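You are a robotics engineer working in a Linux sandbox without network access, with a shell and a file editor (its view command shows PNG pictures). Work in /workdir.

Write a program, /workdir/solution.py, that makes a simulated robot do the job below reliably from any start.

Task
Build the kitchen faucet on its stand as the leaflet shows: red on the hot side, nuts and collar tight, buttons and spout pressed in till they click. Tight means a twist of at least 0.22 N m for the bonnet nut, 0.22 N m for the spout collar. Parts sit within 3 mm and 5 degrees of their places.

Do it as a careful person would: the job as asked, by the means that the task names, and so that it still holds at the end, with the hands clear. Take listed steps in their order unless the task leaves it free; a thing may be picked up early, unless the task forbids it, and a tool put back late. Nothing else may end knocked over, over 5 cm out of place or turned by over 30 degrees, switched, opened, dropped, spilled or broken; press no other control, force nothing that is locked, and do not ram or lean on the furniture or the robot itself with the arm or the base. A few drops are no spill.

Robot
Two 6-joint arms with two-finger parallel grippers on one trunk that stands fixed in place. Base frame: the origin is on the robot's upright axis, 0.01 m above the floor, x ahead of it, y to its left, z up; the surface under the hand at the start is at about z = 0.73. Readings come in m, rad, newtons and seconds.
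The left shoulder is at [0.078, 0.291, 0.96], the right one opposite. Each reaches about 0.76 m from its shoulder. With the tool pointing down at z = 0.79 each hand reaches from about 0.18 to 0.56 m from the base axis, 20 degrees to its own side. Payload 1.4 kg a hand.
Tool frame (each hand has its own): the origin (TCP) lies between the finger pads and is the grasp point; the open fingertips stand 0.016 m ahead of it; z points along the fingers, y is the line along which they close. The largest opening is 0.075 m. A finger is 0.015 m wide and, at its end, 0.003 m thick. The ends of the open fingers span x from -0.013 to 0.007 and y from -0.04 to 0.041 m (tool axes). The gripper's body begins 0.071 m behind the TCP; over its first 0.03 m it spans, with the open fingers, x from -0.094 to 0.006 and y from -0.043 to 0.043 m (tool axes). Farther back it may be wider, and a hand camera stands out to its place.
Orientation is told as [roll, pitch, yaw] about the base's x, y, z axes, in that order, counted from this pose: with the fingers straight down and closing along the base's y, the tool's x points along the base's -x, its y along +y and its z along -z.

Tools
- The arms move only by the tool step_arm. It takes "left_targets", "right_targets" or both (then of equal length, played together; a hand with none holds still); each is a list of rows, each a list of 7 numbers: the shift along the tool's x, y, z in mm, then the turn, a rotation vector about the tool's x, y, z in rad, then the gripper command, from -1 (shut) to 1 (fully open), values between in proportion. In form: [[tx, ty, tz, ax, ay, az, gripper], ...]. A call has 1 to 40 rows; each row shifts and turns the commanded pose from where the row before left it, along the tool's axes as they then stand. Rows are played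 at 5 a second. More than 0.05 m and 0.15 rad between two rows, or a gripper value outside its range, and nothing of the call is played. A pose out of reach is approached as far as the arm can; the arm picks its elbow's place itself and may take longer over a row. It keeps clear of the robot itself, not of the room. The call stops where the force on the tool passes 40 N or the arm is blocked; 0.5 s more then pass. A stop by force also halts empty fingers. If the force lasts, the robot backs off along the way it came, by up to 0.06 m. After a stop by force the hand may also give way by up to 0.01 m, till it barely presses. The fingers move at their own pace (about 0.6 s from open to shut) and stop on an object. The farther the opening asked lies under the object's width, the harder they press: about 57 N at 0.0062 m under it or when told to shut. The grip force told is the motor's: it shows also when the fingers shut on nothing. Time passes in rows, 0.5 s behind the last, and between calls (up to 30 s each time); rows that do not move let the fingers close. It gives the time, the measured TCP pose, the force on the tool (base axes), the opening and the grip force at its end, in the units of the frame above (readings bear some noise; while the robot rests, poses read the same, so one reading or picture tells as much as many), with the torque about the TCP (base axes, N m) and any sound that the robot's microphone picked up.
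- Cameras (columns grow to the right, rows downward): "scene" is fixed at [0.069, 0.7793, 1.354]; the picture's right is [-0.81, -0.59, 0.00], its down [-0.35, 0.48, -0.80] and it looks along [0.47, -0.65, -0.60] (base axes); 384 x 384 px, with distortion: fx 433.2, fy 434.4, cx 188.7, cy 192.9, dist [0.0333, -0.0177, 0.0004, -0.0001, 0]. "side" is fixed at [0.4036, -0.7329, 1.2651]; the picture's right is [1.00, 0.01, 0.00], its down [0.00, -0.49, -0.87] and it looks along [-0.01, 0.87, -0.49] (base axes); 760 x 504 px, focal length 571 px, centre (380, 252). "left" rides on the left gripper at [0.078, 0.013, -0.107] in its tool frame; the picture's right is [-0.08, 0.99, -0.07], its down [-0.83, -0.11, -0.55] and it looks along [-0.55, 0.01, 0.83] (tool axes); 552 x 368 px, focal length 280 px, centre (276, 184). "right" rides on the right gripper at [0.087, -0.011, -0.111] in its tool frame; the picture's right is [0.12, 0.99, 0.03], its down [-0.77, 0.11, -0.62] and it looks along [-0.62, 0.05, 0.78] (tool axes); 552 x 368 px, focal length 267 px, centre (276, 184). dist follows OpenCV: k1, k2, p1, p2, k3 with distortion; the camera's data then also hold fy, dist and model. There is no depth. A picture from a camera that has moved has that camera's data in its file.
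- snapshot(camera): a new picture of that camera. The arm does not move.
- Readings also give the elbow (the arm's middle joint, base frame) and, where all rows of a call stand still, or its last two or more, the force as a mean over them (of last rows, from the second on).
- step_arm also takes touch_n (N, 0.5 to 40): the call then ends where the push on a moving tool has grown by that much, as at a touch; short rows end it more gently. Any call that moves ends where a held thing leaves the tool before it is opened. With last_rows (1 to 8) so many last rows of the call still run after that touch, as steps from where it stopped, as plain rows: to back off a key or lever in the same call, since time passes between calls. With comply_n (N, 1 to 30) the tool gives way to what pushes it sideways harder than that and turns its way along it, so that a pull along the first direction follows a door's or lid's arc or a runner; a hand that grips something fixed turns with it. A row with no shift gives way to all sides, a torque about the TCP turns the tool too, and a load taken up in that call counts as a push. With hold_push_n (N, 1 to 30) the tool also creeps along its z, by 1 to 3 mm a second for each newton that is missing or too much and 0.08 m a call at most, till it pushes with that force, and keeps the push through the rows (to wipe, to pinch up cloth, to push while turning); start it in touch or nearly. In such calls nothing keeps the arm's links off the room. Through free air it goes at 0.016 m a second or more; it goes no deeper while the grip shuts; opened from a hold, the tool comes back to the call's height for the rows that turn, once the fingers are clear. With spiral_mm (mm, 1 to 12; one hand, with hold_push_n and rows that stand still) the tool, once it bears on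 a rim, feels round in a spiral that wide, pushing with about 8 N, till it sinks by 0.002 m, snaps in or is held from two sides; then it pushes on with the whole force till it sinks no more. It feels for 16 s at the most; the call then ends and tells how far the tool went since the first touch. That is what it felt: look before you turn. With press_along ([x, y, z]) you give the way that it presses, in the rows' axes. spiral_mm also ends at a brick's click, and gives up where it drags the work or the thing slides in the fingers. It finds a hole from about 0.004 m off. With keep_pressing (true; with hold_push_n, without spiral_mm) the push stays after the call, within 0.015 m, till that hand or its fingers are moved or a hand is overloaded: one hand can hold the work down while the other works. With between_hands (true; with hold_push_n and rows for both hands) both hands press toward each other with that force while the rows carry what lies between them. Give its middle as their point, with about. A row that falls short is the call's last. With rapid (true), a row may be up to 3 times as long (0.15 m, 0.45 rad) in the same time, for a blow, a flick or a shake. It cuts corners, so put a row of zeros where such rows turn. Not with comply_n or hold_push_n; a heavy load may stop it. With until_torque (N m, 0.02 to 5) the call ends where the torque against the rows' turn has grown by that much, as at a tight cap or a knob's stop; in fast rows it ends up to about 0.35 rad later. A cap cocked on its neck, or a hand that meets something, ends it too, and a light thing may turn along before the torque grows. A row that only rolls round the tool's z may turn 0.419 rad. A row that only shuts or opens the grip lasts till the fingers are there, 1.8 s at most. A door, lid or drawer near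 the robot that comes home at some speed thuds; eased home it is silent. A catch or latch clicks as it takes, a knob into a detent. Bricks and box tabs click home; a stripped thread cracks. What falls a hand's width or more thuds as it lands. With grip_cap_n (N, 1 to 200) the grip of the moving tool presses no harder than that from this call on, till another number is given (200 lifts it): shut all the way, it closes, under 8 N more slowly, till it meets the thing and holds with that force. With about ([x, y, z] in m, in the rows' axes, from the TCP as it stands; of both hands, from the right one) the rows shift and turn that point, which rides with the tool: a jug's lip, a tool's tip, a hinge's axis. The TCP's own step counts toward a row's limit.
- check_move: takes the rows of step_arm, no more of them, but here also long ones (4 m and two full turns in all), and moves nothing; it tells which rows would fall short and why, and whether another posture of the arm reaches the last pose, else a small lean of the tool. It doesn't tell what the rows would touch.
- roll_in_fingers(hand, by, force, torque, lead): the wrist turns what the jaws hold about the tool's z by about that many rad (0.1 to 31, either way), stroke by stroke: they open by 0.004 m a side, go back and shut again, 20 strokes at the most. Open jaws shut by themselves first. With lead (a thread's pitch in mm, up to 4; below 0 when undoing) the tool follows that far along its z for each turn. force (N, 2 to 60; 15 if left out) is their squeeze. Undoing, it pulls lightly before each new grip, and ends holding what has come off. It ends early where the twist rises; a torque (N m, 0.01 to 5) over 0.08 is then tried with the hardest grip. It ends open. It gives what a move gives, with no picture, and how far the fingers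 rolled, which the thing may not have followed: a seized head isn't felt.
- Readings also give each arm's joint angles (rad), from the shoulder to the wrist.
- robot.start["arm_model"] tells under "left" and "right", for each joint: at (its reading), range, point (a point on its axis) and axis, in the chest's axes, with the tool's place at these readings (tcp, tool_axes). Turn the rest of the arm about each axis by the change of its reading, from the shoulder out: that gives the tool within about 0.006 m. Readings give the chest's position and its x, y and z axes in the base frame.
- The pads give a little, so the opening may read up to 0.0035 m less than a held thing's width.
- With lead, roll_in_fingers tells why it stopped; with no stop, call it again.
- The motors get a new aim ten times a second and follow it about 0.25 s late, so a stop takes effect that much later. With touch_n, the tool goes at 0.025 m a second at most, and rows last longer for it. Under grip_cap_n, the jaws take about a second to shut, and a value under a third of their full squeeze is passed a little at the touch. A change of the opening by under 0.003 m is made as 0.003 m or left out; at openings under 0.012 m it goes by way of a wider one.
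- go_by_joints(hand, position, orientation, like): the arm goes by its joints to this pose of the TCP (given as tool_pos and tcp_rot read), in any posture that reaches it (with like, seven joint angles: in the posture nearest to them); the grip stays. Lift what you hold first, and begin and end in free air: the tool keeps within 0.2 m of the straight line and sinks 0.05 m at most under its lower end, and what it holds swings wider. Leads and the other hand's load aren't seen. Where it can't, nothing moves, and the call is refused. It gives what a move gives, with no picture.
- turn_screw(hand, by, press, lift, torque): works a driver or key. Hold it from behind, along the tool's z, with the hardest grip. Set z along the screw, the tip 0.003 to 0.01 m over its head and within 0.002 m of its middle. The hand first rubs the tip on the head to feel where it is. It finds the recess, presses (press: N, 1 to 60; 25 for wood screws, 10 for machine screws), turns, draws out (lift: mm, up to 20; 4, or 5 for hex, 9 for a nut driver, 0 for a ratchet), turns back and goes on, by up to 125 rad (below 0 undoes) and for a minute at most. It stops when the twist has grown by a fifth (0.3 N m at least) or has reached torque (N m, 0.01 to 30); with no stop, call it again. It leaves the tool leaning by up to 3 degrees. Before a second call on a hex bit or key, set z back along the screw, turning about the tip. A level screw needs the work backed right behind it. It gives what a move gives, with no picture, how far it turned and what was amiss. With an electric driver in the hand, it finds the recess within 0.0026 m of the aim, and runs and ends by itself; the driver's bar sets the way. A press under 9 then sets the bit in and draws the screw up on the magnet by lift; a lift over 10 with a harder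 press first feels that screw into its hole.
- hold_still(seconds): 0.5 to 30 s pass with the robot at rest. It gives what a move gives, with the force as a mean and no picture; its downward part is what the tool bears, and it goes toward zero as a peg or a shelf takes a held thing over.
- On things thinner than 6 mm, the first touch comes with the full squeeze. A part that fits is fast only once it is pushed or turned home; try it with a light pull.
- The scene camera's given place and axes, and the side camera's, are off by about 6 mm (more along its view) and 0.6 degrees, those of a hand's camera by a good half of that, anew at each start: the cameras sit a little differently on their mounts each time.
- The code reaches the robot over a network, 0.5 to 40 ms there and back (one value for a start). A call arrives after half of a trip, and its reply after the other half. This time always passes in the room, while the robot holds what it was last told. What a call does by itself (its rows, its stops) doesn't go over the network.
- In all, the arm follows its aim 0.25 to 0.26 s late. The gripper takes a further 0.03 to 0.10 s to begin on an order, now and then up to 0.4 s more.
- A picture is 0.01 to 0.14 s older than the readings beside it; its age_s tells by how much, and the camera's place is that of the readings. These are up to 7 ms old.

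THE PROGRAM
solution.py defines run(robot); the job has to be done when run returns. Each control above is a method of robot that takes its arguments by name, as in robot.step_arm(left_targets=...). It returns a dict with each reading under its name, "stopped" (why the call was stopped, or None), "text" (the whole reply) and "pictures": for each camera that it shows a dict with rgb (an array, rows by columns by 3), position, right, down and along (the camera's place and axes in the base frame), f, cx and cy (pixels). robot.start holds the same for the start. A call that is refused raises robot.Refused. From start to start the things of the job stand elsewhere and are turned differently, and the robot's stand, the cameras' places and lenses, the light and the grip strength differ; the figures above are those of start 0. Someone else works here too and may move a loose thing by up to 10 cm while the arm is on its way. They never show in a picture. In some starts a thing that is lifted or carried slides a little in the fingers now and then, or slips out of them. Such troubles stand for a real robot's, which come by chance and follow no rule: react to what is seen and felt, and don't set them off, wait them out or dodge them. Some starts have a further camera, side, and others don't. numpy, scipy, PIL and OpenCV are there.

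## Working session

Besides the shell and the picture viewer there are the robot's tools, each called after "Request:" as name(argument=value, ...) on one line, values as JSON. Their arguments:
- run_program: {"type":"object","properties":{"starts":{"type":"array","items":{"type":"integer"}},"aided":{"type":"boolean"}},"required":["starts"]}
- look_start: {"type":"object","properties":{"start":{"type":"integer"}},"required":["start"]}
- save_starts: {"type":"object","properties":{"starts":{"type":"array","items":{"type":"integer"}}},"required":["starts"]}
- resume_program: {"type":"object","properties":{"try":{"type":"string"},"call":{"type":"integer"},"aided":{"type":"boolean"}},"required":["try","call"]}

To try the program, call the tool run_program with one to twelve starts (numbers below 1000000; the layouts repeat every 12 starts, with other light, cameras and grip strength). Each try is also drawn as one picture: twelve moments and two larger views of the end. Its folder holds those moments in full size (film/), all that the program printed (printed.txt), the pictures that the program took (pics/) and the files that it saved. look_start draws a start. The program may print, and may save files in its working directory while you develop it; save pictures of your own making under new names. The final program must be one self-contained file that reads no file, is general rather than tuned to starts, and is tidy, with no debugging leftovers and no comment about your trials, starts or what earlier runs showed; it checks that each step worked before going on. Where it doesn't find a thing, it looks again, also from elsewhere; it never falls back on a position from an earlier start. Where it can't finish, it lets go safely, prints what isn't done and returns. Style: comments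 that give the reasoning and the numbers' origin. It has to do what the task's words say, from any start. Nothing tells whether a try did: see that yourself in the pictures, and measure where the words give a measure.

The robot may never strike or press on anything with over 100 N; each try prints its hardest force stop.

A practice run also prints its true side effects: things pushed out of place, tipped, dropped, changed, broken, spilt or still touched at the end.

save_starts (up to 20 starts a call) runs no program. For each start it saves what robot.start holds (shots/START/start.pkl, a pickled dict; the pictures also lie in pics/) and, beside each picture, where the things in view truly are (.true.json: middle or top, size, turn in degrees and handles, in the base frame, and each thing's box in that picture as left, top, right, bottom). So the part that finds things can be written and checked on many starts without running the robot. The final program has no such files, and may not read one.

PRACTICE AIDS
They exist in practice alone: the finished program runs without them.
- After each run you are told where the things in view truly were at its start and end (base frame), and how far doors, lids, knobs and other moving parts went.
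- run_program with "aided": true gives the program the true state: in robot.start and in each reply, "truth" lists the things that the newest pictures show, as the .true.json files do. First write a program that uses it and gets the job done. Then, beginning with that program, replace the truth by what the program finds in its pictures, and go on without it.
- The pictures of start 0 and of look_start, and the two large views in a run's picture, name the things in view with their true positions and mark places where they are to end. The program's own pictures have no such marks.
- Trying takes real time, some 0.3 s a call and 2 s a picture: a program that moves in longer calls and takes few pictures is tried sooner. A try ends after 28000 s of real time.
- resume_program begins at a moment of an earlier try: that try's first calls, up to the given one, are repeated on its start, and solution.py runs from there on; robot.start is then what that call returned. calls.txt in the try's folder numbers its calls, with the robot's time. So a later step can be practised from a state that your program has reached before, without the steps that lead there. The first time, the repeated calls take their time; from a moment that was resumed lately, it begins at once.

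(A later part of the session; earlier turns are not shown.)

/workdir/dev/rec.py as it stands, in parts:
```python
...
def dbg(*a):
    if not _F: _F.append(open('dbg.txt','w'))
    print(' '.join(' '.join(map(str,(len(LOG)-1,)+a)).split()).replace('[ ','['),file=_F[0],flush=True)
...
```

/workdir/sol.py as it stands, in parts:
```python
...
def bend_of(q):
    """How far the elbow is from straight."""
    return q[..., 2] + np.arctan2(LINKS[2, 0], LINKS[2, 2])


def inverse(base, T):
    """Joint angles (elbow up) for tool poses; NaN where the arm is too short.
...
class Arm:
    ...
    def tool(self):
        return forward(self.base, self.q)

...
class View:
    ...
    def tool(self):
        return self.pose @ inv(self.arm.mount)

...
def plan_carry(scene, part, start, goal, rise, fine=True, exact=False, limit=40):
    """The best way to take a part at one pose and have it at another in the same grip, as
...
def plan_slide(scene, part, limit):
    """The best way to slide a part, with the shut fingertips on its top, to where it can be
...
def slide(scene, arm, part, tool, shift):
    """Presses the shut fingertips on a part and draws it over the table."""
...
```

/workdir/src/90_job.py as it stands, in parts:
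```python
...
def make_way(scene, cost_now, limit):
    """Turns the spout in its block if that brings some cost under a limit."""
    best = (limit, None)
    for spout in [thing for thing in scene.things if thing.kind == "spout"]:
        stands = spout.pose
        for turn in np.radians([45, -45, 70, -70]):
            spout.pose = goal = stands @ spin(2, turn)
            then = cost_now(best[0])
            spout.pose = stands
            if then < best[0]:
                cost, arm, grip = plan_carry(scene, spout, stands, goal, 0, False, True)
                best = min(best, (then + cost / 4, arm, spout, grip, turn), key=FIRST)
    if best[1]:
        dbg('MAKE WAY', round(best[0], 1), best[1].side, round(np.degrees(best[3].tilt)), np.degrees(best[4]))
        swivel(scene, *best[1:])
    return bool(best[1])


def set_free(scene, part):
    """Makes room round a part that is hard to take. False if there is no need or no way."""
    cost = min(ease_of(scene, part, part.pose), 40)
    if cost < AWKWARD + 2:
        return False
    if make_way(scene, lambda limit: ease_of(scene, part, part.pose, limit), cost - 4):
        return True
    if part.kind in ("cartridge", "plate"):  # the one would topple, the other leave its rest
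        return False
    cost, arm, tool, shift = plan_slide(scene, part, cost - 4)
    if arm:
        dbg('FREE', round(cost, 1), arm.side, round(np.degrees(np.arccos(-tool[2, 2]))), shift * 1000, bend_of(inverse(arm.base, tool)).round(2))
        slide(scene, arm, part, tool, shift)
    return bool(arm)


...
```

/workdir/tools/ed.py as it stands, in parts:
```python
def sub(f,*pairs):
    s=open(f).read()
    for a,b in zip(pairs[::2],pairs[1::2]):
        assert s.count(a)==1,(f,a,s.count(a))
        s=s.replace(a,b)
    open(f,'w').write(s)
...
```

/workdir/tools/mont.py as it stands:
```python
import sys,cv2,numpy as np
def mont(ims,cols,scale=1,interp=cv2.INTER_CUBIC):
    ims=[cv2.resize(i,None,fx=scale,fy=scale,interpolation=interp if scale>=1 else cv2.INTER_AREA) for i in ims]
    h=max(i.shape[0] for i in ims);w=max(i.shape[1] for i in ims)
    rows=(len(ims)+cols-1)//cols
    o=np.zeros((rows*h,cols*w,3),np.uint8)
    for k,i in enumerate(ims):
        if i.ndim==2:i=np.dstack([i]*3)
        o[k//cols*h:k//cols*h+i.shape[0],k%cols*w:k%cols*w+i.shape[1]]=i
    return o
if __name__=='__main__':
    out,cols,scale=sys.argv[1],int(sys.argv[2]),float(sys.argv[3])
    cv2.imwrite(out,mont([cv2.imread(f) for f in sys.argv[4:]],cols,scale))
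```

```bash
cd /workdir && cat src/85_fitting.py; cat dev/m8.py; cat tools/build.sh tools/lay.sh tools/all.sh; cat /tmp/pl.py
```

```text
# ---------------------------------------------------------------------------------------------
# Fitting a part to the stand
# ---------------------------------------------------------------------------------------------

# Heights of a part's underside (mm over the table), found by touch: when it is home, when it
# clears all that is built, and at each edge on which it can come to rest between the two.
HEIGHTS = {"plate": (SLAB, RIM, [RIM]), "cartridge": (48, RIM, [RIM]),
           "nut": (59, 109, [88, 73.5]), "collar": (54, RIM, [RIM]), "bell": (54, 109, [77]),
           "lever": (87.7, 109, [109, 101]), "button": (104, 109, [109]),
           "spout": (54, 80, [78])}
PUSHED, CLICKING = ("cartridge", "button", "spout"), ("button", "spout")
THREAD = 5  # mm that a nut or collar stands above its seat before it is turned
TIGHT = 0.22  # N m, as the task asks
WRIST_FRICTION = 0.17  # N m, the most by which the twist reads too high


class Seat:
    """A part's place on the stand: on the side +1 or -1 of its middle (0)."""

    def __init__(self, scene, kind, colour, side):
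        self.scene, self.name, self.side = scene, (kind, colour), side
        self.part, self.clicks = None, sum(arm.clicks for arm in scene.arms)
        home, clear, edges = HEIGHTS[kind]
        self.clear, self.edges = clear - home, np.array(edges) - home
        self.on_stand = pose(np.array([0, side * PITCH, home]) * MM * scene.size,
                             UP * side * np.pi / 2 * (kind == "lever"))  # levers point outward
        self.pose = scene.stand.pose @ self.on_stand
        self.rise, self.looks = (self.clear + 13) * MM, 0

    @property
    def clicked(self):
        return sum(arm.clicks for arm in self.scene.arms) > self.clicks

    def bears(self, part):
        return norm((part.place - self.pose[:3, 3])[:2]) < 6 * MM

    def ways_to_stand(self, part):
        """The part at all heights and turns at which it may have come to rest here."""
        return [part.at(lifted(self.pose, height * MM) @ spin(2, yaw))
                for height in np.arange(0, self.edges[0] + 2, 2) for yaw in yaws_of(part.kind)]

    def inspect(self):
        """Looks at the part from the side, where its height shows best."""
        scene, part = self.scene, self.part
        views = look_at(scene, part.middle + 5 * MM * UP, 1 + (part.kind == "spout"), slope=55)
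        stand = copy(scene.stand)
        seen = part.at(stand.pose @ self.on_stand @ spin(2, yaw_of(inv(self.pose) @ part.pose)))
        for view in views:  # each is put right by the stand
            stand.pose = scene.stand.pose
            fit(stand, [view], spread(3, 2.5, 0.6, 0.4), [part])
            view.pose = scene.stand.pose @ inv(stand.pose) @ view.pose
        merit = fit_loose(seen, views, spread(0.5, 3.5, 1.5, 4), [scene.stand])
        [note(view, seen, scene.stand) for view in views]
        dbg(f'SIDE {merit:.2f}', gap(self.pose, seen.pose) * 1000, truth(part))
        if merit < 0.8 * LEAST_MERIT[part.kind]:
            scene.lose(part)
            raise Trouble(f"the {part} is not seen on its seat")
        part.pose, self.looks = seen.pose, self.looks + 1

    def is_filled(self):
        """Whether the part is home, by its click or its height, and turned the right way. One
        that looks a little off each time it has been fitted is only seen so."""
        part = self.part
        if part.kind == "button" and self.clicked:
            return True
        self.inspect()
        low = gap(self.pose, part.pose)[2] < (1.8 + 0.5 * self.looks) * MM
        turn = yaw_of(inv(self.pose) @ part.pose) * (part.kind in ("lever", "spout"))
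        return (self.clicked if part.kind in CLICKING else low) \
            and abs(turn) < np.radians(2.5 + 0.5 * self.looks)


class Fitting:
    """Brings a held part to its seat, by sight (one picture shows both) and then by feel.

    Heights are in mm above the seat."""

    def __init__(self, seat, arm):
        self.seat, self.arm, self.grip = seat, arm, arm.grip
        self.built = seat.scene.stand
        self.part, self.stand = arm.load, self.built.at(self.built.pose)
        self.mm = MM * self.part.size
        self.period = None if self.part.kind == "spout" else PERIODS.get(self.part.kind)
        self.can_push = abs(self.grip.tilt) < 0.65  # else the soft wrist bends away
        # By how many mm the part is farther off than it looks: wide ones look a little near,
        # and of thin ones a picture tells least.
        self.farther, self.doubt = (1.5, 1.2) if self.grip.width > 0.03 else (0.5, 2.0)

    def goal(self, height):
        """The part's pose at a height, in the nearest of its equal turns."""
        T = self.stand.pose @ self.seat.on_stand @ pose(UP * height * self.mm)
        return T @ spin(2, self.turn - wrap(self.turn, self.period) if self.period else self.turn)

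    @property
    def turn(self):
        return yaw_of(inv(self.stand.pose @ self.seat.on_stand) @ self.part.pose)

    @property
    def height(self):
        return (inv(self.goal(0)) @ self.part.pose)[2, 3] / self.mm

    def sight_stand(self, view):
        """The readings place the stand only to some millimetres, and differently by posture."""
        anew = self.built.at(self.built.pose)
        fit(anew, [view], spread(3, 2.5, 0.6, 0.4), [self.part])
        merit, self.stand = max([(fit(stand, [view], spread(1.3, 1, 0.4, 0.3), [self.part]), stand)
                                 for stand in (self.stand, anew)], key=FIRST)
        return merit

    def look(self):
        if not self.arm.holds:
            raise Trouble(f"the {self.part} has slipped")
        view = self.arm.look()
        merit = sight_held(self.arm, view, [self.stand])
        stand_merit = self.sight_stand(view)
        note(view, self.part, self.stand)
        self.sight = unit(self.part.place - view.eye)
        self.part.pose = moved(self.part.pose, self.sight * self.farther * MM)
        self.hold = inv(view.tool) @ self.part.pose
        dbg(f'  look {merit:.2f} {stand_merit:.2f} h {self.height:.1f}', gap(self.part.pose, self.goal(self.height))[:2] * 1000, (gap(self.part.pose, self.goal(self.height))[3:] * 1000).astype(int))

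    def move(self, height, pace=0.5):
        self.arm.follow(self.arm.line(self.goal(height) @ inv(self.hold)), pace=pace)
        self.look()

    def arc(self):
        """The part's shift and turn as the shoulder alone lifts it, and the shoulder's turn,
        per metre of height. One joint moves much more truly than six."""
        way = jacobian(self.arm.base, self.arm.q, self.part.place)[:, 1]
        return way / way[2], np.eye(6)[1] / way[2]

    def aim(self, edge):
        """Holds the part where the shoulder alone will lower it past an edge."""
        play = 0.9 if self.part.kind in ("nut", "bell", "lever") else 0.55
        for _ in range(10):
            arc = self.arc()[0]
            miss = gap(self.part.pose, self.goal(edge)) + arc * 5 * MM
            allowed = gauge(play, 3, 1.2, 0.3 if self.part.kind == "plate" else 1.5) \
                @ (np.eye(6) - np.outer(arc * [1, 1, 0, 1, 1, 1], np.eye(6)[2]))
            if within(allowed, miss):
                return
            if within(gauge(7, 7, 3, 3), miss):
                steer(self.arm, self.part.place, miss, allowed)
                self.look()
            else:
                self.move(edge + 7)

    def dip(self, height):
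        """Lowers the part toward a height with the shoulder alone."""
        arm, turn = self.arm, self.arc()[1] * (height - self.height) * self.mm
        rest = arm.rest(arm.motors)
        arm.play([rest + t * turn + lead * np.sign(turn) for t in np.linspace(0.2, 1, 5)
                  for lead in (BREAKAWAY, FRICTION / 2)])
        self.look()

    def touched(self, edge):
        """The part rests on an edge, so its height is known, and with that the one thing that
        a picture tells badly: how far off it is."""
        slope = self.doubt * self.sight[2]
        farther = self.doubt * slope / (slope ** 2 + 1) * np.clip(edge - self.height, -4, 4)
        self.farther, self.doubt = self.farther + farther, self.doubt / np.hypot(slope, 1)
        self.part.pose = moved(self.part.pose, self.sight * farther * MM)
        self.hold = inv(self.arm.tool) @ self.part.pose

    def feel(self, force=2.5, strokes=16):
        """Slides the part to and fro under a light push, mostly along the line of sight; True
        once it sinks. The wrist does it in single pulses, whose lead follows from how far the
        last ones got."""
        arm, kind, middle = self.arm, self.part.kind, self.goal(self.height)
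        along, start, q = unit(self.sight * [1, 1, 0]), arm.motors, arm.q
        down = arm.effort(q, -UP * force, self.part.place)
        down[1] = FRICTION[1] + max(down[1], -4 * MM * self.arc()[1][1])
        twist = 0.06 * (kind in ("cartridge", "lever"))  # these are keyed
        J = jacobian(arm.base, q, self.part.place)[[0, 1, 5]] * [0, 0, 0, 1, 1, 1]
        J[2] *= bool(self.period)
        leads = np.full((2, 6), 0.025 + 0.012 * force) * [1, 1, 1, 1, 1, 0.4]
        for k in range(strokes):
            spoke = 1.8 * along * np.cos(2.75 * k) + 0.9 * np.cross(UP, along) * np.sin(2.75 * k)
            goal = moved(middle, np.r_[spoke * (1 + k / 25) * MM, UP * twist * np.sin(1.1 * k)])
            miss = gap(forward(arm.base, q + arm.motors - start) @ self.hold, goal)
            dbg('   feel', (miss - gap(middle, goal))[[0, 1, 2, 5]] * 1000, (leads[:, 3:].ravel() * 1000).astype(int))
            if miss[2] > 2.5 * MM:
                break
            change, before = np.linalg.pinv(J) @ miss[[0, 1, 5]], arm.motors
            used = np.array([change < -0.0015, change > 0.0015])
            rest = arm.rest(np.r_[start[:3], before[3:]]) + down
            arm.play([rest + 2 * change + np.diff(leads * used, axis=0)[0], rest + change])
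            lack = (change - arm.motors + before) * np.sign(change)
            leads = np.clip(leads + used * np.clip(1.5 * lack, -0.015, 0.015), 0.015, 0.13)
        self.look()
        return miss[2] > 1.5 * MM

    def press(self, force):
        arm = self.arm
        rest, lead = arm.rest(arm.motors), arm.effort(arm.q, -UP * force, self.part.place)
        with suppress(Trouble):  # a stop on force: the look tells how far it got
            arm.play([rest + lead * t for t in np.linspace(0, 1, 9)[1:]])
        arm.relax()
        self.look()
        dbg('PRESS', force, round(self.height, 1), truth(self.part))

    def pass_edge(self, edge):
        """True if the part gets past an edge. A push fit goes no farther by itself, so there
        only a push tells."""
        pushed, kind = self.part.kind in PUSHED, self.part.kind
        past = edge - min(9 if kind == "cartridge" and self.can_push else 3, 0.55 * edge)
        if self.height > edge + 9:
            self.move(edge + 3)
        for felt in range(3):
            if self.height > past:
                self.dip(edge - 7)
                dbg('DIP', edge, round(self.height - edge, 1), round(self.farther, 1), truth(self.part))
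            if self.height > past and pushed:
                self.press(24 + 7 * felt if self.can_push else 6)
            if self.height < past or self.seat.clicked:
                return True
            if not felt:
                self.touched(edge)
            if felt == 2 or not (self.feel() or pushed and self.can_push):
                return self.height < past
            dbg('FELT', edge, round(self.height - edge, 1), round(self.farther, 1), truth(self.part))

    def enter(self):
        """Gets the part past the edges on which it may come to rest."""
        seat = self.seat
        self.look()
        if self.height < seat.edges[-1] - 3:
            return
        if self.height > seat.clear > seat.edges[0]:
            settle(self.arm, self.goal(seat.clear + 8) @ inv(self.hold), gauge(2, 6, 1.5, 3), 3)
        for _ in range(4):
            self.aim(seat.edges[0])
            if all(self.pass_edge(edge) for edge in seat.edges):
                return
            self.move(seat.edges[0] + 8)
        raise Trouble(f"the {self.part} does not go on")

    def square_up(self):
        """Sets the part upright and turns it the right way. False if the arm does not go so far."""
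        for left in range(4, -1, -1):
            turn = wrap(self.turn, PERIODS.get(self.part.kind, 1e-9))
            upright = self.goal(self.height)
            upright = upright @ spin(2, yaw_of(inv(upright) @ self.part.pose))
            lean = norm(gap(upright, self.part.pose)[3:]) * (left > 2)
            q = inverse(self.arm.base, upright @ spin(2, np.linspace(0, -turn, 9)[1:]) @ inv(self.hold))
            q = q[np.minimum.accumulate(self.arm.slack(q)) > 0]
            if max(abs(turn), 0.7 * lean) < np.radians(1.5) or not len(q) or not left:
                return abs(turn) < np.radians(3)
            self.arm.follow(q, pace=0.4)
            self.look()
            dbg('SWING', round(np.degrees(self.turn), 1), truth(self.part))

    def home(self):
        """Takes the part the rest of the way down, or as far as its thread."""
        kind = self.part.kind
        end = THREAD * (kind in THREADED)
        for _ in range(4):
            if kind != "cartridge" and self.height > end + 6:
                self.move(max(end - 2, self.height - 15), pace=0.3)
        if kind in PUSHED and not self.can_push:
            return
        for again, force in enumerate((28, 35, 42) if kind in PUSHED else (8, 10, 12)):
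            if again and kind != "spout":
                self.feel(6, 6)
            if (again or kind in PERIODS) and not self.square_up() and kind == "spout":
                return
            self.press(force)
            if self.seat.clicked if kind in CLICKING else self.height < end + 2.2:
                return
        if kind in CLICKING or self.height > end + 7:
            raise Trouble(f"the {self.part} does not go home")

    def sight_fitted(self):
        """Looks at the part, out of the fingers, on its seat's axis."""
        view, heights = self.arm.look(), np.arange(THREAD + 1)
        self.part.pose = self.goal(self.height)
        self.sight_stand(view)
        wholes = [self.stand.carrying(self.part.at(self.goal(height))) for height in heights]
        best = np.argmax([fit(whole, [view], spread(0.7, 0.7, 0.2, 0.2)) for whole in wholes])
        self.stand.pose = wholes[best].pose
        self.part.pose = self.goal(heights[best])
        note(view, self.part, self.stand); dbg(f'  fitted h {self.height:.0f}', truth(self.part))

    def regrip(self):
        """Takes the part anew, with the hand turned back as far as it has room to go. Returns
        the aims for a clockwise stroke."""
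        arm = self.arm
        arm.relax()
        arm.set_grip(self.grip.width + 0.012)
        if not arm.aim_known:
            arm.fix_aim()
        turns = spin(2, np.arange(-24, 25) * 0.13 + arm.q[0])

        def tools(axis):
            return axis @ spin(2, -yaw_of(axis)) @ turns @ self.grip.tool

        skin = hand_skin(arm, round(arm.width / MM))
        room = self.seat.scene.clearance(np.array(
            [apply(tool, skin[skin[:, 2] < -0.045]) for tool in tools(self.seat.pose)]))
        q = inverse(arm.base, tools(self.goal(np.clip(self.height, 0, THREAD))))
        runs = ndimage.label((arm.slack(q) > 0.13) & (room > 0.01))[0]
        if np.sum(runs > 0) < 5:
            raise Trouble(f"there is no room to turn the {self.part}")
        now = np.nanargmin(np.where(runs, norm(q - arm.q), np.nan))
        end, begin = np.flatnonzero(runs == runs[now])[[0, -1]]
        arm.follow(q[now:begin + 1])
        self.sight_fitted()
        stroke = tools(self.part.pose)[end:begin + 1][::-1]
        settle(arm, stroke[0], gauge(1.5, 2, 1.5, 5), 4)
        arm.set_grip(0, grip_cap_n=200)
        q = inverse(arm.base, stroke)
        q = q[np.isfinite(q).all(axis=1)]
        return arm.aims_along(arm.motors + q - q[:1])

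    def tighten(self):
        """The thread has three turns; a stroke makes about half of one. Each begins with a short
        turn and a pause, in which the twist is read. Where the twist rises later on, the stroke
        stops, since turning on would roll the fingers off the part."""
        arm, twists = self.arm, [0]
        arm.load = None
        for _ in range(20):
            aims = self.regrip() + arm.effort(arm.q, -UP * 3) * [1, 1, 1, 0, 0, 0]
            for k in range(min(3, len(aims))):
                arm.play(aims[[k, k, k]])
                twists.append(arm.twist)
                dbg('TWIST', k, arm.twist, (arm.aim - arm.motors) * 1000, arm.width)
                if twists[-1] > TIGHT + WRIST_FRICTION:
                    return
                if twists[-1] < WRIST_FRICTION:
                    break
            with suppress(Trouble):
                arm.play(np.r_[aims[k + 1:], aims[-1:]], until_torque=TIGHT)
        raise Trouble(f"the {self.part} does not get tight")

    def finish(self):
        """Fits the part and lets go of it."""
        self.enter()
        self.home()
        if self.part.kind in THREADED:
            self.tighten()
        self.part.pose = self.built.pose @ inv(self.stand.pose) @ self.goal(self.height)
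        self.seat.scene.things.append(self.part)
        let_go(self.arm)


MOST_FAILURES=4
def main(robot):
    if 'BLOB' not in globals(): return job(robot)
    S,more=restore(robot,BLOB)
    hot=more.get('hot',1)
    for n,(kind,colour,y) in list(enumerate(STEPS))[more['n']:]:
        keep(S,n=n,hot=hot);install(Seat(S,kind,colour,y*hot))
    for a in S.arms:travel(S,a,a.parking)
    print('DONE')
cd /workdir; cat src/*.py > sol.py
if [ -n "$1" ]; then cat sol.py dev/rec.py "$@" > solution.py; else cp sol.py solution.py; fi
python3 -m py_compile solution.py
cd /workdir; export OMP_NUM_THREADS=1 OPENBLAS_NUM_THREADS=1; s=$1; shift
echo ${@:-$(seq 0 11)} | xargs -P2 -n1 ./py $s
# tools/all.sh script.py : for all logged sweeps, two at a time
cd /workdir; export OMP_NUM_THREADS=1 OPENBLAS_NUM_THREADS=1
(ls runs | grep "^008_\|^028_"; echo 027_start3; echo 027_start6; echo 027_start8; cat more_sweeps.txt 2>/dev/null) | xargs -P2 -n1 ./py "$@"
from dv import *
import time
n=int(sys.argv[1]);S=scene_at(n,0)[0];out=[];t0=time.time()
def d(*a):
    if a[0]=='PART':
        if a[2]>5 or a[1].kind=='spout':out.append(f'{str(a[1])[-6:]} {a[2]} {a[3] and a[3][0][0]+str(a[3][1])};')
    elif a[0]=='RELAY':out.append(f'[{a[2][0]}{a[3]} {a[4]}+{a[5]}]')
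    else:out.append('<'+' '.join(map(str,a))+'>')
sol.dbg=d
def pu(S,arm,part,grip):S.things.remove(part);arm.load=part;arm.grip=grip
def hv(S,arm,place,rise,exact):p=arm.load;p.pose=best_turn(S,arm,p,place,arm.grip,rise,exact)[1]@inv(arm.grip.tool)
def sd(S,arm,place):hv(S,arm,place,.03,False);S.things.append(arm.load);arm.load=None
def sl(S,arm,p,tool,shift):p.pose=pose(shift)@p.pose
def sw(S,arm,p,g,t):p.pose=p.pose@spin(2,t)
sol.pick_up=sol.grasp=pu;sol.set_down=sd;sol.hover=hv;sol.slide=sl;sol.swivel=sw
for k,c,y in STEPS+STEPS[-1:]:
    seat=Seat(S,k,c,y)
    try:
        for _ in range(5):
            arm=take(seat)
            if arm:arm.load=None;break
    except Trouble as e:out.append(str(e))
    if k=='spout':S.things.append(seat.part)
    else:S.stand.shape=S.stand.carrying(Thing(k,seat.pose,S.size)).shape
print(n,*out,round(time.time()-t0),flush=True)
```

```bash
cd /workdir && cat dev/rec.py tools/dv.py tools/t.sh tools/resume.sh; ls runs | tail -30; df -h /workdir | tail -1; ls /tmp/*.pkl | wc -l
```

```text
# ---- development only
import pickle, time, traceback, base64, zlib
np.set_printoptions(precision=1,suppress=True,linewidth=200)
LOG=[];_T0=time.time();_F=[];STATES={}
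def dbg(*a):
    if not _F: _F.append(open('dbg.txt','w'))
    print(' '.join(' '.join(map(str,(len(LOG)-1,)+a)).split()).replace('[ ','['),file=_F[0],flush=True)
def note(view,*things):
    LOG[view.call][3]['pose']=view.pose.copy()
    LOG[view.call][3].setdefault('things',[]).extend((t.kind,t.pose.copy(),t.size,t.colour,list(getattr(t.shape,'added',[]))) for t in things)
class Rec:
    def __init__(s,r): s._r=r;s.start=r.start;s.Refused=r.Refused;s._add('start',{},r.start)
    def _add(s,n,kw,r):
        d=dict(r);d['pictures']={c:{**p,'rgb':cv2.imencode('.png',p['rgb'])[1].tobytes()} for c,p in r.get('pictures',{}).items()}
        LOG.append([n,kw,d,{}])
        ex=[l for l in r['text'].split('\n') if not l.startswith(('time','left_','right_','chest','left joints','right joints','taken','stops so far'))]
        if ex: dbg('   >>',n,ex)
    def __getattr__(s,n):
        def f(**kw):
            r=getattr(s._r,n)(**kw);s._add(n,kw,r);return r
        return f
_look=Arm.look;_play=Arm.play
def _look2(self,*a,**k):
    v=_look(self,*a,**k);LOG[-1][3].update(side=self.side,q=v.q.copy(),errors=self.errors.copy(),mount=self.mount.copy(),width=v.width,aim=self.aim.copy(),motors=self.motors.copy(),pose=v.pose.copy());v.call=len(LOG)-1;return v
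def _play2(self,aims,**k):
    m=self.motors.copy()
    try: _play(self,aims,**k)
    finally: LOG[-1][3].update(side=self.side,before=m,aims=np.array(aims),after=self.motors.copy(),load=self.load and self.load.kind,by=traceback.extract_stack()[-2].name)
Arm.look=_look2;Arm.play=_play2
def truth(part):
    "truth of the same kind nearest to the part: xy mm, foot over table, yaw, tilt"
    table=min(t['foot_top_z'][0] for e in LOG for t in e[2].get('truth') or [{'foot_top_z':[9]}])
    for e in LOG[::-1]:
        if e[0]=='snapshot':
            c=[t for t in e[2].get('truth') or [] if t['name'].endswith(part.kind)]
            if not c:return None
            t=min(c,key=lambda t:norm(t['centre']-part.place));return 'T',round(t['centre'][0]*1000),round(t['centre'][1]*1000),round((t['foot_top_z'][0]-table)*1000),t['yaw'],t['tilt']
def keep(scene,**more):
    "state for a resumed try"
    tt=lambda t:(t.kind,t.pose,t.size,t.colour,list(getattr(t.shape,'added',[])))
    STATES[len(LOG)-1]=pickle.dumps(dict(arms=[{**{k:getattr(a,k) for k in('errors','mount','hold','jaws','aim')},'load':a.load and tt(a.load)} for a in scene.arms],things=[tt(t) for t in scene.things],robot=[f.points for f in scene.robot],tall=[f.points for f in scene.tall_things],bare=scene.bare[scene.bare[:,2]>.02].astype('f2'),wanted=dict(scene.wanted),last_seen=[tt(t) for t in scene.last_seen.values()],plain={k:v for k,v in vars(scene).items() if np.isscalar(v)},more=more))
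    dbg('STATE',more)
def mkthing(k,P,size,c,added):
    t=Thing(k,P,size,c)
    for kk,T in added:t.shape=t.shape.joined(SHAPES[kk],T)
    return t
_joined=Shape.joined
def _joined2(self,o,T):
    b=_joined(self,o,T);b.added=list(getattr(self,'added',[]))+[([k for k in SHAPES if SHAPES[k] is o][0],T)];return b
Shape.joined=_joined2
def restore(robot,blob):
    d=pickle.loads(blob);arms=[Arm(robot,h) for h in('left','right')]
    for a,s in zip(arms,d['arms']):
        vars(a).update(s);a.load=a.load and mkthing(*a.load);a.jaws=s.get('grip',a.jaws);a.grip=None
    S=Scene.__new__(Scene);vars(S).update(d['plain']);S.arms=arms;S.views=[];S.things=[mkthing(*t) for t in d['things']];S.stand=S.things[0];S.robot=[Solid(p) for p in d.get('robot') or d['fixtures']];S.tall_things=[Solid(p) for p in d.get('tall',[])];S.bare=d.get('bare',np.zeros((0,3))).astype(float);S.failed_tools=[];S.last_seen={(t[0],t[3]):mkthing(*t) for t in d.get('last_seen',[])};S.wanted=Counter(d.get('wanted') or [s[:2] for s in STEPS[d['more'].get('n',0):]])
    return S,d['more']
job=run
def run(robot):
    import threading,_thread
    dog=threading.Timer(6000,_thread.interrupt_main);dog.daemon=True;dog.start()
    try: main(Rec(robot))
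    except BaseException: dbg(traceback.format_exc());print(traceback.format_exc()[-80:])
    finally: dog.cancel();dbg('real s',round(time.time()-_T0));pickle.dump(LOG,open('log.pkl','wb'));pickle.dump(STATES,open('states.pkl','wb'))
import sys,pickle,glob;sys.path[:0]=['/workdir','/workdir/tools']
from sol import *
import sol
from mont import mont
np.set_printoptions(precision=1,suppress=True,linewidth=200)
def getlog(run):
    return pickle.load(open(glob.glob(f'/workdir/runs/{run}*/log.pkl')[0] if not glob.glob(f'/workdir/runs/{run}/log.pkl') else f'/workdir/runs/{run}/log.pkl','rb'))
def dec(p): return {**p,'rgb':cv2.imdecode(np.frombuffer(p['rgb'],np.uint8),1)}
def show(ims,cols,scale=1,name='a'): cv2.imwrite(f'/workdir/v/{name}.png',mont([i[...,::-1] if i.ndim==3 else i for i in ims],cols,scale))
sol.dbg=print
class FakeRobot:
    def __init__(s,st): s.start=st
def loadviews(run,raw=True):
    "views with uncalibrated poses (raw) or as the program had them"
    L=getlog(run);rb=FakeRobot(L[0][2]);arms={h:Arm(rb,h) for h in('left','right')};V=[]
    for i,(n,kw,r,x) in enumerate(L):
        if 'time' in r:
            for a in arms.values(): a.read(r)
        if 'cp' in x:
            T=np.eye(4);T[:3,:3]=x['cR'];T[:3,3]=x['cp'];arms[x['h']].aim=inverse(arms[x['h']].base,T)
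        if n=='snapshot' and kw['camera'] in arms:
            a=arms[kw['camera']]
            if 'aim' in x: a.aim=x['aim']
            if not raw: a.offset=x['offset'];a.mount=x['mount']
            v=View(dec(r['pictures'][a.side]),a);v.call=i;v.x=x;v.truth=r.get('truth');V.append(v)
    return L,list(arms.values()),V
def overlay(v,things,half=None,out=300,others=(),centre=None):
    S=[Sighting(t,v,list(others)+list(things)) for t in things]
    P=[s.outline()[1] for s in S]
    c=centre if centre is not None else ((P[0].min(0)+P[0].max(0))/2 if len(P[0]) else v.project(things[0].place))
    if half is None: half=np.ptp(P[0],axis=0).max()/2+8 if len(P[0]) else 50
    k=out/(2*half);M=np.array([[k,0,out/2-k*c[0]],[0,k,out/2-k*c[1]]])
    im=cv2.warpAffine(v.rgb,M,(out,out),flags=cv2.INTER_CUBIC)
    for p,col in zip(P,[(0,255,0),(0,255,255),(255,0,255)]*20):
        for u in p@M[:,:2].T+M[:,2]: cv2.circle(im,tuple((u*16).round().astype(int)),10,col,-1,cv2.LINE_AA,4)
    return np.ascontiguousarray(im[::-1,::-1])
import warnings;warnings.filterwarnings('ignore',message='.*slice.*')
def ortho(T,z,xr,yr,k,W):
    x,y=np.meshgrid(np.arange(-xr,xr,1/k),np.arange(-yr,yr,1/k),indexing='ij');P=apply(T,np.stack([-x,-y,z+0*x],-1)*MM);a=[];
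    for v in W:
        p=v.project(P).astype(np.float32);im=cv2.remap(v.rgb,p,None,1).astype(np.float32);im[cv2.remap(v.free,p,None,0)==0]=np.nan;a.append(im)
    im=np.nan_to_num(np.nanmean(a,0)).astype(np.uint8);im[::10*k,::4]=255;im[::4,::10*k]=255;return im
def groups(pairs,reach=1.2,minn=15):
    "pairs: list of Sighting; per edge group the sideways(out)/up correction in mm"
    sh=pairs[0].thing.shape;gid=np.repeat(np.arange(len(sh.groups)),sh.groups);rows=[]
    for s in pairs:
        if not len(s):continue
        t,v=s.thing,s.view;w,p,n=s.outline();e=sh.edges[s.index]
        d=np.where(e[:,6:]!=0,unit(s.points-e[:,:3]),unit(np.cross(e[:,3:6],UP)))@t.pose[:3,:3].T
        rows.append((s,p,n,gid[s.index],np.c_[((v.project(w+d*MM)-p)*n).sum(1),((v.project(w+t.pose[:3,2]*MM)-p)*n).sum(1)]))
    X=np.zeros((len(sh.groups),2));G=np.concatenate([r[3] for r in rows]);J=np.vstack([r[4] for r in rows])
    for it in range(6):
        o,m=map(np.concatenate,zip(*[s.peaks(p+n*(j*X[g]).sum(1)[:,None],n,reach if it<3 else .9) for s,p,n,g,j in rows]))
        for g in set(G):
            k=G==g;A=J[k]*m[k,None];X[g]+=np.linalg.solve(A.T@A+np.eye(2)*.3,A.T@(o[k]*m[k]))
    for g in sorted(set(G)):
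        e=sh.edges[gid==g];c=e[:,:3].mean(0)/MM;k=G==g
        if k.sum()>=minn: print(f"  {t.kind} g{g} c=({c[0]:.1f},{c[1]:.1f},{c[2]:.1f})",f"sil {e[0,6]/MM:.1f}" if e[0,6] else ('line' if abs(e[0,3:6]@e[len(e)//3,3:6])>.999 else f"r={norm(e[:,:3]/MM-c).mean():.1f}"),f"n={k.sum()} m={m[k].mean():.2f} out {X[g,0]:+.1f} up {X[g,1]:+.1f}")
def truethings(T,size=None):
    "truth list -> Things"
    out=[]
    if size is None: size=[t['size'][0]/.2615 for t in T if 'plate' in t['name']][0]
    for t in T:
        k=t['name'].split()[-1];c=np.array(t['centre']);a=np.radians(t['yaw'])
        if k in('leaflet','carton'):continue
        c[2]=t['foot_top_z'][0]
        if k in('plate','cartridge','spout'):a+=np.pi/2
        P=pose(c,[0,0,a])
        if k=='lever':P=P@pose([-.0255*size,0,0])
        if k=='spout':P=P@pose([.0535*size,0,0])
        out.append(Thing(k,P,size,{'hot':'red','cold':'blue'}.get(t['name'].split()[0])));out[-1].tilt=t['tilt']
    return out
def mkthing(k,P,size,c,added):
    t=Thing(k,P,size,c)
    for kk,T in added:t.shape=t.shape.joined(SHAPES[kk],T)
    return t
def getview(L,i):
    "the view of call i as the program had it, and the things it noted"
    n,kw,r,x=L[i];a=Arm(FakeRobot(L[0][2]),x['side']);a.errors=x['errors'];a.mount=x['mount'];a.motors=x['motors'];a.aim=x['aim'];a.width=x['width']
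    v=View(dec(r['pictures'][a.side]),a);v.pose=x.get('pose',v.pose);v.call=i;v.truth=r.get('truth');return v,[mkthing(*t) for t in x.get('things',[])]
def full(L,i,k=1.5,marks=True):
    v,T=getview(L,i);im=cv2.resize(v.rgb,None,fx=k,fy=k,interpolation=cv2.INTER_CUBIC)
    for t,col in zip(T if marks else [],[(0,255,0),(0,255,255),(255,0,255)]*9):
        s=Sighting(t,v,T)
        if len(s):
            for u in (s.outline()[1]+.5)*k-.5: cv2.circle(im,tuple((u*16).round().astype(int)),9,col,-1,cv2.LINE_AA,4)
    cv2.putText(im,str(i),(5,20),0,.6,(255,255,0),2);return im
class Replay:
    "gives the logged replies in order"
    class Refused(Exception):pass
    def __init__(s,L): s.L=L;s.i=0;s.start=L[0][2]
    def __getattr__(s,n):
        def f(**kw):
            s.i+=1;m,_,r,_=s.L[s.i];assert m==n,(s.i,m,n)
            return {**r,'pictures':{c:dec(p) for c,p in r['pictures'].items()}}
        return f
def swept(run):
    L=getlog(run);R=Replay(L);arms=[Arm(R,h) for h in('left','right')];return L,arms,sweep(arms)
def alltruth(L,upto=66):
    T={}
    for e in L[:upto]:
        for t in e[2].get('truth') or []:
            if not any(k[0]==t['name'] and norm(np.array(k[1:])-t['centre'][:2])<.01 for k in T):T[(t['name'],*t['centre'][:2])]=t
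    return truethings(list(T.values()))
import resource
def mem(): return resource.getrusage(0).ru_maxrss//1024
def newrobot(arms):
    r=Shape().box(-150, 177, -447, 447, 795, 872)
    for a in arms:r.turned([(74, 860), (74, 1050)], *a.foot[:2] / MM)
    return r.solids
def state(run,key=None):
    "the scene kept at a STATE call"
    g=dict(vars(sol));exec(open('/workdir/dev/rec.py').read().split('def keep')[1].join(['import pickle\ndef keep','']).split('job=run')[0],g)
    L=getlog(run);D=pickle.load(open(f'/workdir/runs/{run}/states.pkl','rb'));key=key or min(D)
    S,more=g['restore'](FakeRobot({**L[0][2],**{k:v for e in L[:key+1] for k,v in e[2].items() if k[:5] in('left_','right')}}),D[key]);S.robot=newrobot(S.arms);return S
def scene_at(n,step):
    "layout n, planned up to that step (parts taken in y order)"
    import os
    f=f'/tmp/e_{n}.pkl';d=sol.dbg;sol.dbg=lambda*a:0
    if not os.path.exists(f):
        S,T=pickle.load(open(f'/tmp/d_008_start{n}.pkl','rb'))
        for t in T:
            if not any(t.name==u.name and norm((t.place-u.place)[:2])<.02 for u in S.things):t.pose[2,3]=S.table;S.things.append(t)
        S.wanted=Counter();S.last_seen={};S.find_tall_things();S.hot_side();S.find_bare_spots();S.views=S.rays=[];pickle.dump(S,open(f,'wb'))
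    S=pickle.load(open(f,'rb'));sol.dbg=d
    S.wanted=Counter();S.last_seen={};S.failed_tools=[];S.robot=newrobot(S.arms)
    for a in S.arms:a.jaws=1;a.grip=None
    for t in S.things:t.shape=SHAPES[t.kind]
    S.things+=[Thing('rest',lifted(t.pose,-.012),t.size) for t in S.things if t.kind=='plate']
    for k,c,y in STEPS[:step+1]:
        seat=Seat(S,k,c,y);p=locate(seat)
        if (k,c,y)==STEPS[step]:return S,seat,p
        S.things.remove(p);S.stand.shape=S.stand.carrying(p.at(seat.pose)).shape
cd /workdir; for r in "$@"; do echo "== $r"; grep "TROUBLE\|STATE\|RELAY\|FREE\|MAKE\|SLID\|SEARCH\|real s\|Traceback\|>>\|TURN" runs/$r/dbg.txt | grep -v "heard: snap'\]\|torque against\|twist" | sed "s/Traceback.*\(File.*File.*\)/TB \1/; s/[~^]//g; s/STATE {'n': \([0-9]*\).*/#\1/; s/step_arm //" | cut -c1-${W:-170} | awk '/#[0-9]+$/{printf "%s ",$0;next}{print}'; done
# tools/resume.sh RUN CALL main.py : builds solution.py with that state embedded
cd /workdir; python3 -c "
import pickle,base64
print('BLOB=base64.b64decode(%r)'%base64.b64encode(pickle.load(open('runs/$1/states.pkl','rb'))[$2]))" > /tmp/blob.py; tools/build.sh $3 /tmp/blob.py
027_start4
027_start5
027_start6
027_start7
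027_start8
027_start9
028_start13
028_start14
028_start16
028_start17
028_start19
028_start20
028_start22
028_start23
029_start0
029_start1
029_start10
029_start7
030_start3
030_start4
030_start5
030_start7
030_start9
031_start26
031_start28
031_start32
031_start33
031_start35
032_start2
032_start26
/dev/vda        252G  8.4G   73G  11% /
116
```

```bash
cd /workdir && cat tools/ed.py && PYTHONPATH=tools python3 - <<'E'
from ed import *
sub('src/90_job.py','''    cost, arm, tool, shift = plan_slide(scene, part, cost - 4)
    if arm:
        dbg('FREE', round(cost, 1), arm.side, round(np.degrees(np.arccos(-tool[2, 2]))), shift * 1000, bend_of(inverse(arm.base, tool)).round(2))
        slide(scene, arm, part, tool, shift)
    return bool(arm)
''','''    then, arm, tool, shift = plan_slide(scene, part, cost - 4)
    if not arm:
        return cost > 20 and make_way(scene, lambda limit: plan_slide(scene, part, limit)[0], cost - 4)
    dbg('FREE', round(then, 1), arm.side, round(np.degrees(np.arccos(-tool[2, 2]))), shift * 1000, bend_of(inverse(arm.base, tool)).round(2))
    slide(scene, arm, part, tool, shift)
    return True
''','''plan_carry(scene, spout, stands, goal, 0, False, True)''','''plan_carry(scene, spout, stands, goal, 0, False, True, 80)''','[45, -45, 70, -70]','[45, -45, 70, -70, 25, -25]')
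E
tools/build.sh dev/m8.py; rm /tmp/e_*.pkl; timeout 570 tools/lay.sh /tmp/pl.py
```

```text
def sub(f,*pairs):
    s=open(f).read()
    for a,b in zip(pairs[::2],pairs[1::2]):
        assert s.count(a)==1,(f,a,s.count(a))
        s=s.replace(a,b)
    open(f,'w').write(s)
def between(f,a,b,new):
    "replace from a up to (not including) b; b None = to the end"
    s=open(f).read();assert s.count(a)==1,(f,a,s.count(a));i=s.index(a);j=len(s) if b is None else s.index(b,i+1)
    open(f,'w').write(s[:i]+new+s[j:])
0 plate 12.5 l-15; bell 7.0 l35; [r25 0.0+0.3] lever 8.4 l5; [l15 0.0+0.9] button 12.4 l0; <FREE 1.2 left 5 [ 0. 15.  0.] 0.75> spout 5.4 r60; spout 1.7 l10; 42
1 plate 51.2 l45; [l20 5.5+8.9] plate 8.9 l-5; tridge 9.0 l25; [l50 1.3+2.3] nut 14.1 l40; [l40 4.4+0.9] lever inf None; <MAKE WAY 3.3 right 55 -70.0> lever inf None; [r50 1.8+0.7] spout 6.8 r55; spout 3.9 l20; 67
2 plate 10.3 l-10; lever inf None; <MAKE WAY 3.0 right 60 45.0> lever inf None; [r50 1.0+7.2] lever 7.2 l35; [l40 0.3+0.1] spout 9.2 r60; spout 1.6 l0; 55
3 plate 8.4 l-5; bell 18.8 l45; [l55 1.0+0.3] button 9.6 l-10; spout 6.1 r65; spout 1.5 l0; 39
4 plate 34.9 r40; [l35 5.5+8.9] plate 8.9 l0; spout 4.6 r60; spout 8.4 l15; 30
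5 plate 26.9 l40; [l20 3.0+8.4] plate 8.4 l-10; nut 7.6 l30; [l35 2.0+0.9] bell 10.9 l-10; <FREE 1.1 left 10 [25.  0.  0.] 2.11> lever inf None; [l50 0.8+0.2] spout 4.8 r60; spout 1.6 l5; 43
6 plate 15.9 l-20; [l20 3.0+8.9] plate 8.9 l-10; collar 9.0 l35; [l40 3.0+0.5] bell 6.9 l35; [r35 0.1+0.7] lever 7.7 l35; [l40 0.2+0.5] button 25.4 l10; <FREE 4.6 left 30 [ 20.  -34.6   0. ] 0.96> button 6.8 l25; spout 4.8 r60; spout 1.7 l10; 56
7 plate inf None; [l35 3.5+8.6] plate 8.6 l-5; bell inf None; [r55 1.8+0.5] bell 6.3 r35; [r-5 0.0+0.8] lever inf None; [l50 2.9+0.5] lever 6.7 l-10; button 11.7 l35; [l35 3.7+2.8] spout 3.7 r65; spout 2.1 l15; 41
9 plate 9.1 l15; nut 8.3 l35; [l35 2.2+0.9] bell inf None; <MAKE WAY 1.6 right 60 -70.0> bell 12.7 r35; [r50 0.8+0.5] button 6.6 l30; [l35 0.2+2.4] spout 4.6 r60; spout 1.6 l0; 37
8 plate 8.6 l-5; bell inf None; <MAKE WAY 17.7 left 45 70.0> bell 44.3 l55; <FREE 4.4 left 55 [-20.   34.6   0. ] 0.39> bell 18.2 l45; [l50 1.2+0.3] button 10.3 l-5; spout 17.3 l35; spout 1.5 l0; 78
10 plate inf None; [l25 4.9+9.1] plate 9.1 l-10; nut 20.5 l45; bell 8.1 l35; button inf None; <FREE 28.6 left 15 [20.  34.6  0. ] 0.54> button 26.1 l20; <FREE 2.5 left 25 [34.6 20.   0. ] 0.89> button 5.6 l30; [l30 0.1+2.6] spout 3.7 r65; spout 2.2 l20; 53
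11 plate 44.2 l40; [l25 3.1+8.6] plate 8.6 l-5; bell 10.8 r40; [r15 0.0+0.5] lever 14.4 l40; [l40 0.4+0.2] button 8.9 l35; [l40 0.2+2.9] spout 4.9 r60; spout 1.7 l5; 36
```

Request:
run_program(starts=[44,46,38,47,43], aided=true)

```text
start 44: the program ran to its end; ended at 1476 s after 892 calls; force stops 0; side effects: none; picture: runs/033_start44/film.png
truly, at the start (base frame, m): deck plate middle [0.418, 0.55, 0.762], turned -60.0 degrees; hot cartridge middle [0.098, 0.682, 0.774], turned -141.0 degrees; trim bell middle [0.497, 0.3, 0.76], turned 97.0 degrees; faucet lever middle [0.556, 0.408, 0.752], turned 160.0 degrees; cold cartridge middle [0.155, 0.626, 0.774], turned -124.0 degrees; trim bell middle [0.757, 0.3, 0.76], turned 14.0 degrees; faucet lever middle [0.305, 0.164, 0.752], turned 13.0 degrees; bonnet nut middle [0.311, 0.699, 0.753], turned -118.0 degrees; hot button middle [0.188, 0.464, 0.75], turned 114.0 degrees; bonnet nut middle [-0.012, 0.5, 0.753], turned -169.0 degrees; cold button middle [0.229, 0.833, 0.75], turned 116.0 degrees; spout collar middle [0.024, 0.731, 0.757], turned -98.0 degrees; gooseneck spout middle [0.651, 0.297, 0.832], turned -136.0 degrees
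truly, at the end (base frame, m): deck plate middle [0.312, 0.477, 0.79], turned 134.0 degrees; hot cartridge middle [0.244, 0.548, 0.82], turned 134.0 degrees; trim bell middle [0.243, 0.548, 0.812], turned 154.0 degrees; faucet lever middle [0.556, 0.408, 0.752], turned 160.0 degrees; cold cartridge middle [0.38, 0.409, 0.82], turned 133.0 degrees; trim bell middle [0.757, 0.3, 0.76], turned 14.0 degrees; faucet lever middle [0.305, 0.164, 0.752], turned 13.0 degrees; bonnet nut middle [0.244, 0.548, 0.81], turned 13.0 degrees; hot button middle [0.188, 0.464, 0.75], turned 114.0 degrees; bonnet nut middle [0.381, 0.409, 0.81], turned 168.0 degrees; cold button middle [0.229, 0.833, 0.75], turned 116.0 degrees; spout collar middle [0.312, 0.478, 0.809], turned -59.0 degrees; gooseneck spout middle [0.635, 0.26, 0.832], turned -92.0 degrees
Stopped, since no hand can take the bell where it is. Not fitted: bell, lever, lever, red button, blue button, spout.

start 46: the program ran to its end; ended at 1766 s after 944 calls; force stops 0; side effects: none; picture: runs/033_start46/film.png
truly, at the start (base frame, m): deck plate middle [0.626, 0.062, 0.75], turned -87.0 degrees; hot cartridge middle [0.388, 0.062, 0.761], turned 49.0 degrees; trim bell middle [0.466, -0.175, 0.748], turned -134.0 degrees; faucet lever middle [0.337, -0.09, 0.74], turned 119.0 degrees; cold cartridge middle [0.613, 0.445, 0.761], turned 157.0 degrees; trim bell middle [0.568, -0.417, 0.748], turned 80.0 degrees; faucet lever middle [0.322, -0.231, 0.74], turned -171.0 degrees; bonnet nut middle [0.521, 0.344, 0.741], turned -127.0 degrees; bonnet nut middle [0.714, 0.395, 0.741], turned -109.0 degrees; cold button middle [0.364, 0.206, 0.737], turned 79.0 degrees; spout collar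 middle [0.508, 0.492, 0.744], turned -73.0 degrees; gooseneck spout middle [0.518, -0.299, 0.819], turned 167.0 degrees
truly, at the end (base frame, m): deck plate middle [0.489, 0.086, 0.778], turned 77.0 degrees; hot cartridge middle [0.511, 0.179, 0.807], turned 75.0 degrees; trim bell middle [0.51, 0.179, 0.799], turned -99.0 degrees; faucet lever middle [0.517, 0.203, 0.822], turned 75.0 degrees; cold cartridge middle [0.467, -0.009, 0.807], turned 77.0 degrees; trim bell middle [0.468, -0.01, 0.799], turned 127.0 degrees; faucet lever middle [0.462, -0.033, 0.822], turned -103.0 degrees; bonnet nut middle [0.511, 0.179, 0.797], turned 116.0 degrees; hot button middle [0.581, 0.141, 0.737], turned 8.0 degrees; bonnet nut middle [0.467, -0.01, 0.797], turned 92.0 degrees; cold button middle [0.364, 0.206, 0.737], turned 79.0 degrees; spout collar middle [0.489, 0.085, 0.796], turned 127.0 degrees; gooseneck spout middle [0.518, -0.299, 0.819], turned 167.0 degrees
Stopped, since the red button is not where it was. Not fitted: red button, blue button, spout.

start 38: the program ran to its end; ended at 1783 s after 740 calls; force stops 0; side effects: none; picture: runs/033_start38/film.png
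truly, at the start (base frame, m): deck plate middle [0.565, 0.183, 0.757], turned -97.0 degrees; hot cartridge middle [0.387, 0.553, 0.768], turned 133.0 degrees; trim bell middle [0.497, -0.162, 0.755], turned -3.0 degrees; faucet lever middle [0.333, 0.168, 0.747], turned -34.0 degrees; cold cartridge middle [0.475, 0.51, 0.768], turned -83.0 degrees; trim bell middle [0.464, -0.018, 0.755], turned -14.0 degrees; faucet lever middle [0.723, -0.144, 0.747], turned -44.0 degrees; bonnet nut middle [0.227, 0.193, 0.748], turned 27.0 degrees; hot button middle [0.5, 0.36, 0.745], turned 147.0 degrees; bonnet nut middle [0.405, 0.403, 0.748], turned -30.0 degrees; cold button middle [0.581, 0.462, 0.745], turned -129.0 degrees; spout collar middle [0.304, 0.454, 0.752], turned 69.0 degrees; gooseneck spout middle [0.594, -0.168, 0.826], turned -175.0 degrees
truly, at the end (base frame, m): deck plate middle [0.446, 0.188, 0.785], turned 95.0 degrees; hot cartridge middle [0.438, 0.284, 0.814], turned 93.0 degrees; trim bell middle [0.497, -0.162, 0.755], turned -3.0 degrees; faucet lever middle [0.333, 0.168, 0.747], turned -34.0 degrees; cold cartridge middle [0.455, 0.093, 0.814], turned -85.0 degrees; trim bell middle [0.396, -0.057, 0.755], turned -16.0 degrees; faucet lever middle [0.723, -0.144, 0.747], turned -44.0 degrees; bonnet nut middle [0.455, 0.093, 0.804], turned 52.0 degrees; hot button middle [0.5, 0.36, 0.745], turned 147.0 degrees; bonnet nut middle [0.438, 0.284, 0.804], turned -140.0 degrees; cold button middle [0.581, 0.462, 0.745], turned -129.0 degrees; spout collar middle [0.304, 0.454, 0.752], turned 69.0 degrees; gooseneck spout middle [0.594, -0.168, 0.826], turned -175.0 degrees
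Stopped, since the nut is not to be found. Not fitted: nut, collar, bell, bell, lever, lever, red button, blue button, spout.

start 47: the program ran to its end; ended at 3143 s after 1533 calls; force stops 0; side effects: none; picture: runs/033_start47/film.png
truly, at the start (base frame, m): deck plate middle [0.593, 0.295, 0.751], turned -97.0 degrees; hot cartridge middle [0.532, 0.381, 0.763], turned -81.0 degrees; trim bell middle [0.356, -0.093, 0.75], turned -153.0 degrees; faucet lever middle [0.356, -0.002, 0.741], turned -149.0 degrees; cold cartridge middle [0.304, 0.286, 0.763], turned -144.0 degrees; trim bell middle [0.481, -0.211, 0.75], turned -178.0 degrees; faucet lever middle [0.605, 0.091, 0.741], turned -147.0 degrees; bonnet nut middle [0.467, 0.632, 0.742], turned 49.0 degrees; hot button middle [0.354, 0.387, 0.739], turned 9.0 degrees; bonnet nut middle [0.483, 0.546, 0.742], turned 44.0 degrees; cold button middle [0.635, 0.53, 0.739], turned 125.0 degrees; spout collar middle [0.431, 0.487, 0.746], turned -3.0 degrees; gooseneck spout middle [0.61, -0.094, 0.822], turned -176.0 degrees
truly, at the end (base frame, m): deck plate middle [0.467, 0.264, 0.78], turned -86.0 degrees; hot cartridge middle [0.461, 0.361, 0.809], turned -85.0 degrees; trim bell middle [0.461, 0.362, 0.802], turned -104.0 degrees; faucet lever middle [0.459, 0.385, 0.826], turned 95.0 degrees; cold cartridge middle [0.475, 0.165, 0.809], turned -86.0 degrees; trim bell middle [0.476, 0.165, 0.802], turned -114.0 degrees; faucet lever middle [0.477, 0.14, 0.826], turned -86.0 degrees; bonnet nut middle [0.461, 0.361, 0.799], turned -43.0 degrees; hot button middle [0.461, 0.361, 0.84], turned 12.0 degrees; bonnet nut middle [0.476, 0.165, 0.799], turned -52.0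 degrees; cold button middle [0.475, 0.165, 0.84], turned 68.0 degrees; spout collar middle [0.468, 0.263, 0.798], turned -100.0 degrees; gooseneck spout middle [0.421, 0.289, 0.871], turned -119.0 degrees
Stopped, since the spout is not to be found. Not fitted: spout.

start 43: the program ran to its end; ended at 1206 s after 634 calls; force stops 0; side effects: none; picture: runs/033_start43/film.png
truly, at the start (base frame, m): deck plate middle [0.642, 0.163, 0.748], turned -106.0 degrees; hot cartridge middle [0.305, 0.312, 0.761], turned 32.0 degrees; trim bell middle [0.403, -0.267, 0.747], turned -63.0 degrees; faucet lever middle [0.484, -0.065, 0.738], turned -160.0 degrees; cold cartridge middle [0.417, 0.324, 0.761], turned -42.0 degrees; trim bell middle [0.713, -0.056, 0.747], turned -67.0 degrees; faucet lever middle [0.427, 0.136, 0.738], turned -99.0 degrees; bonnet nut middle [0.507, 0.425, 0.739], turned 148.0 degrees; hot button middle [0.536, 0.507, 0.736], turned 69.0 degrees; bonnet nut middle [0.408, 0.391, 0.739], turned -39.0 degrees; cold button middle [0.677, 0.365, 0.736], turned 146.0 degrees; spout collar middle [0.362, 0.2, 0.743], turned 5.0 degrees; gooseneck spout middle [0.603, -0.183, 0.821], turned 176.0 degrees
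truly, at the end (base frame, m): deck plate middle [0.515, 0.191, 0.778], turned -94.0 degrees; hot cartridge middle [0.522, 0.291, 0.809], turned 84.0 degrees; trim bell middle [0.507, 0.088, 0.801], turned -34.0 degrees; faucet lever middle [0.484, -0.065, 0.738], turned -160.0 degrees; cold cartridge middle [0.507, 0.088, 0.809], turned -95.0 degrees; trim bell middle [0.522, 0.291, 0.801], turned -9.0 degrees; faucet lever middle [0.427, 0.136, 0.738], turned -99.0 degrees; bonnet nut middle [0.522, 0.29, 0.798], turned -56.0 degrees; hot button middle [0.536, 0.507, 0.736], turned 69.0 degrees; bonnet nut middle [0.508, 0.089, 0.798], turned 106.0 degrees; cold button middle [0.677, 0.365, 0.736], turned 146.0 degrees; spout collar middle [0.515, 0.19, 0.797], turned -177.0 degrees; gooseneck spout middle [0.603, -0.183, 0.821], turned 176.0 degrees
Stopped, since no hand can take the lever where it is. Not fitted: lever, lever, red button, blue button, spout.
```

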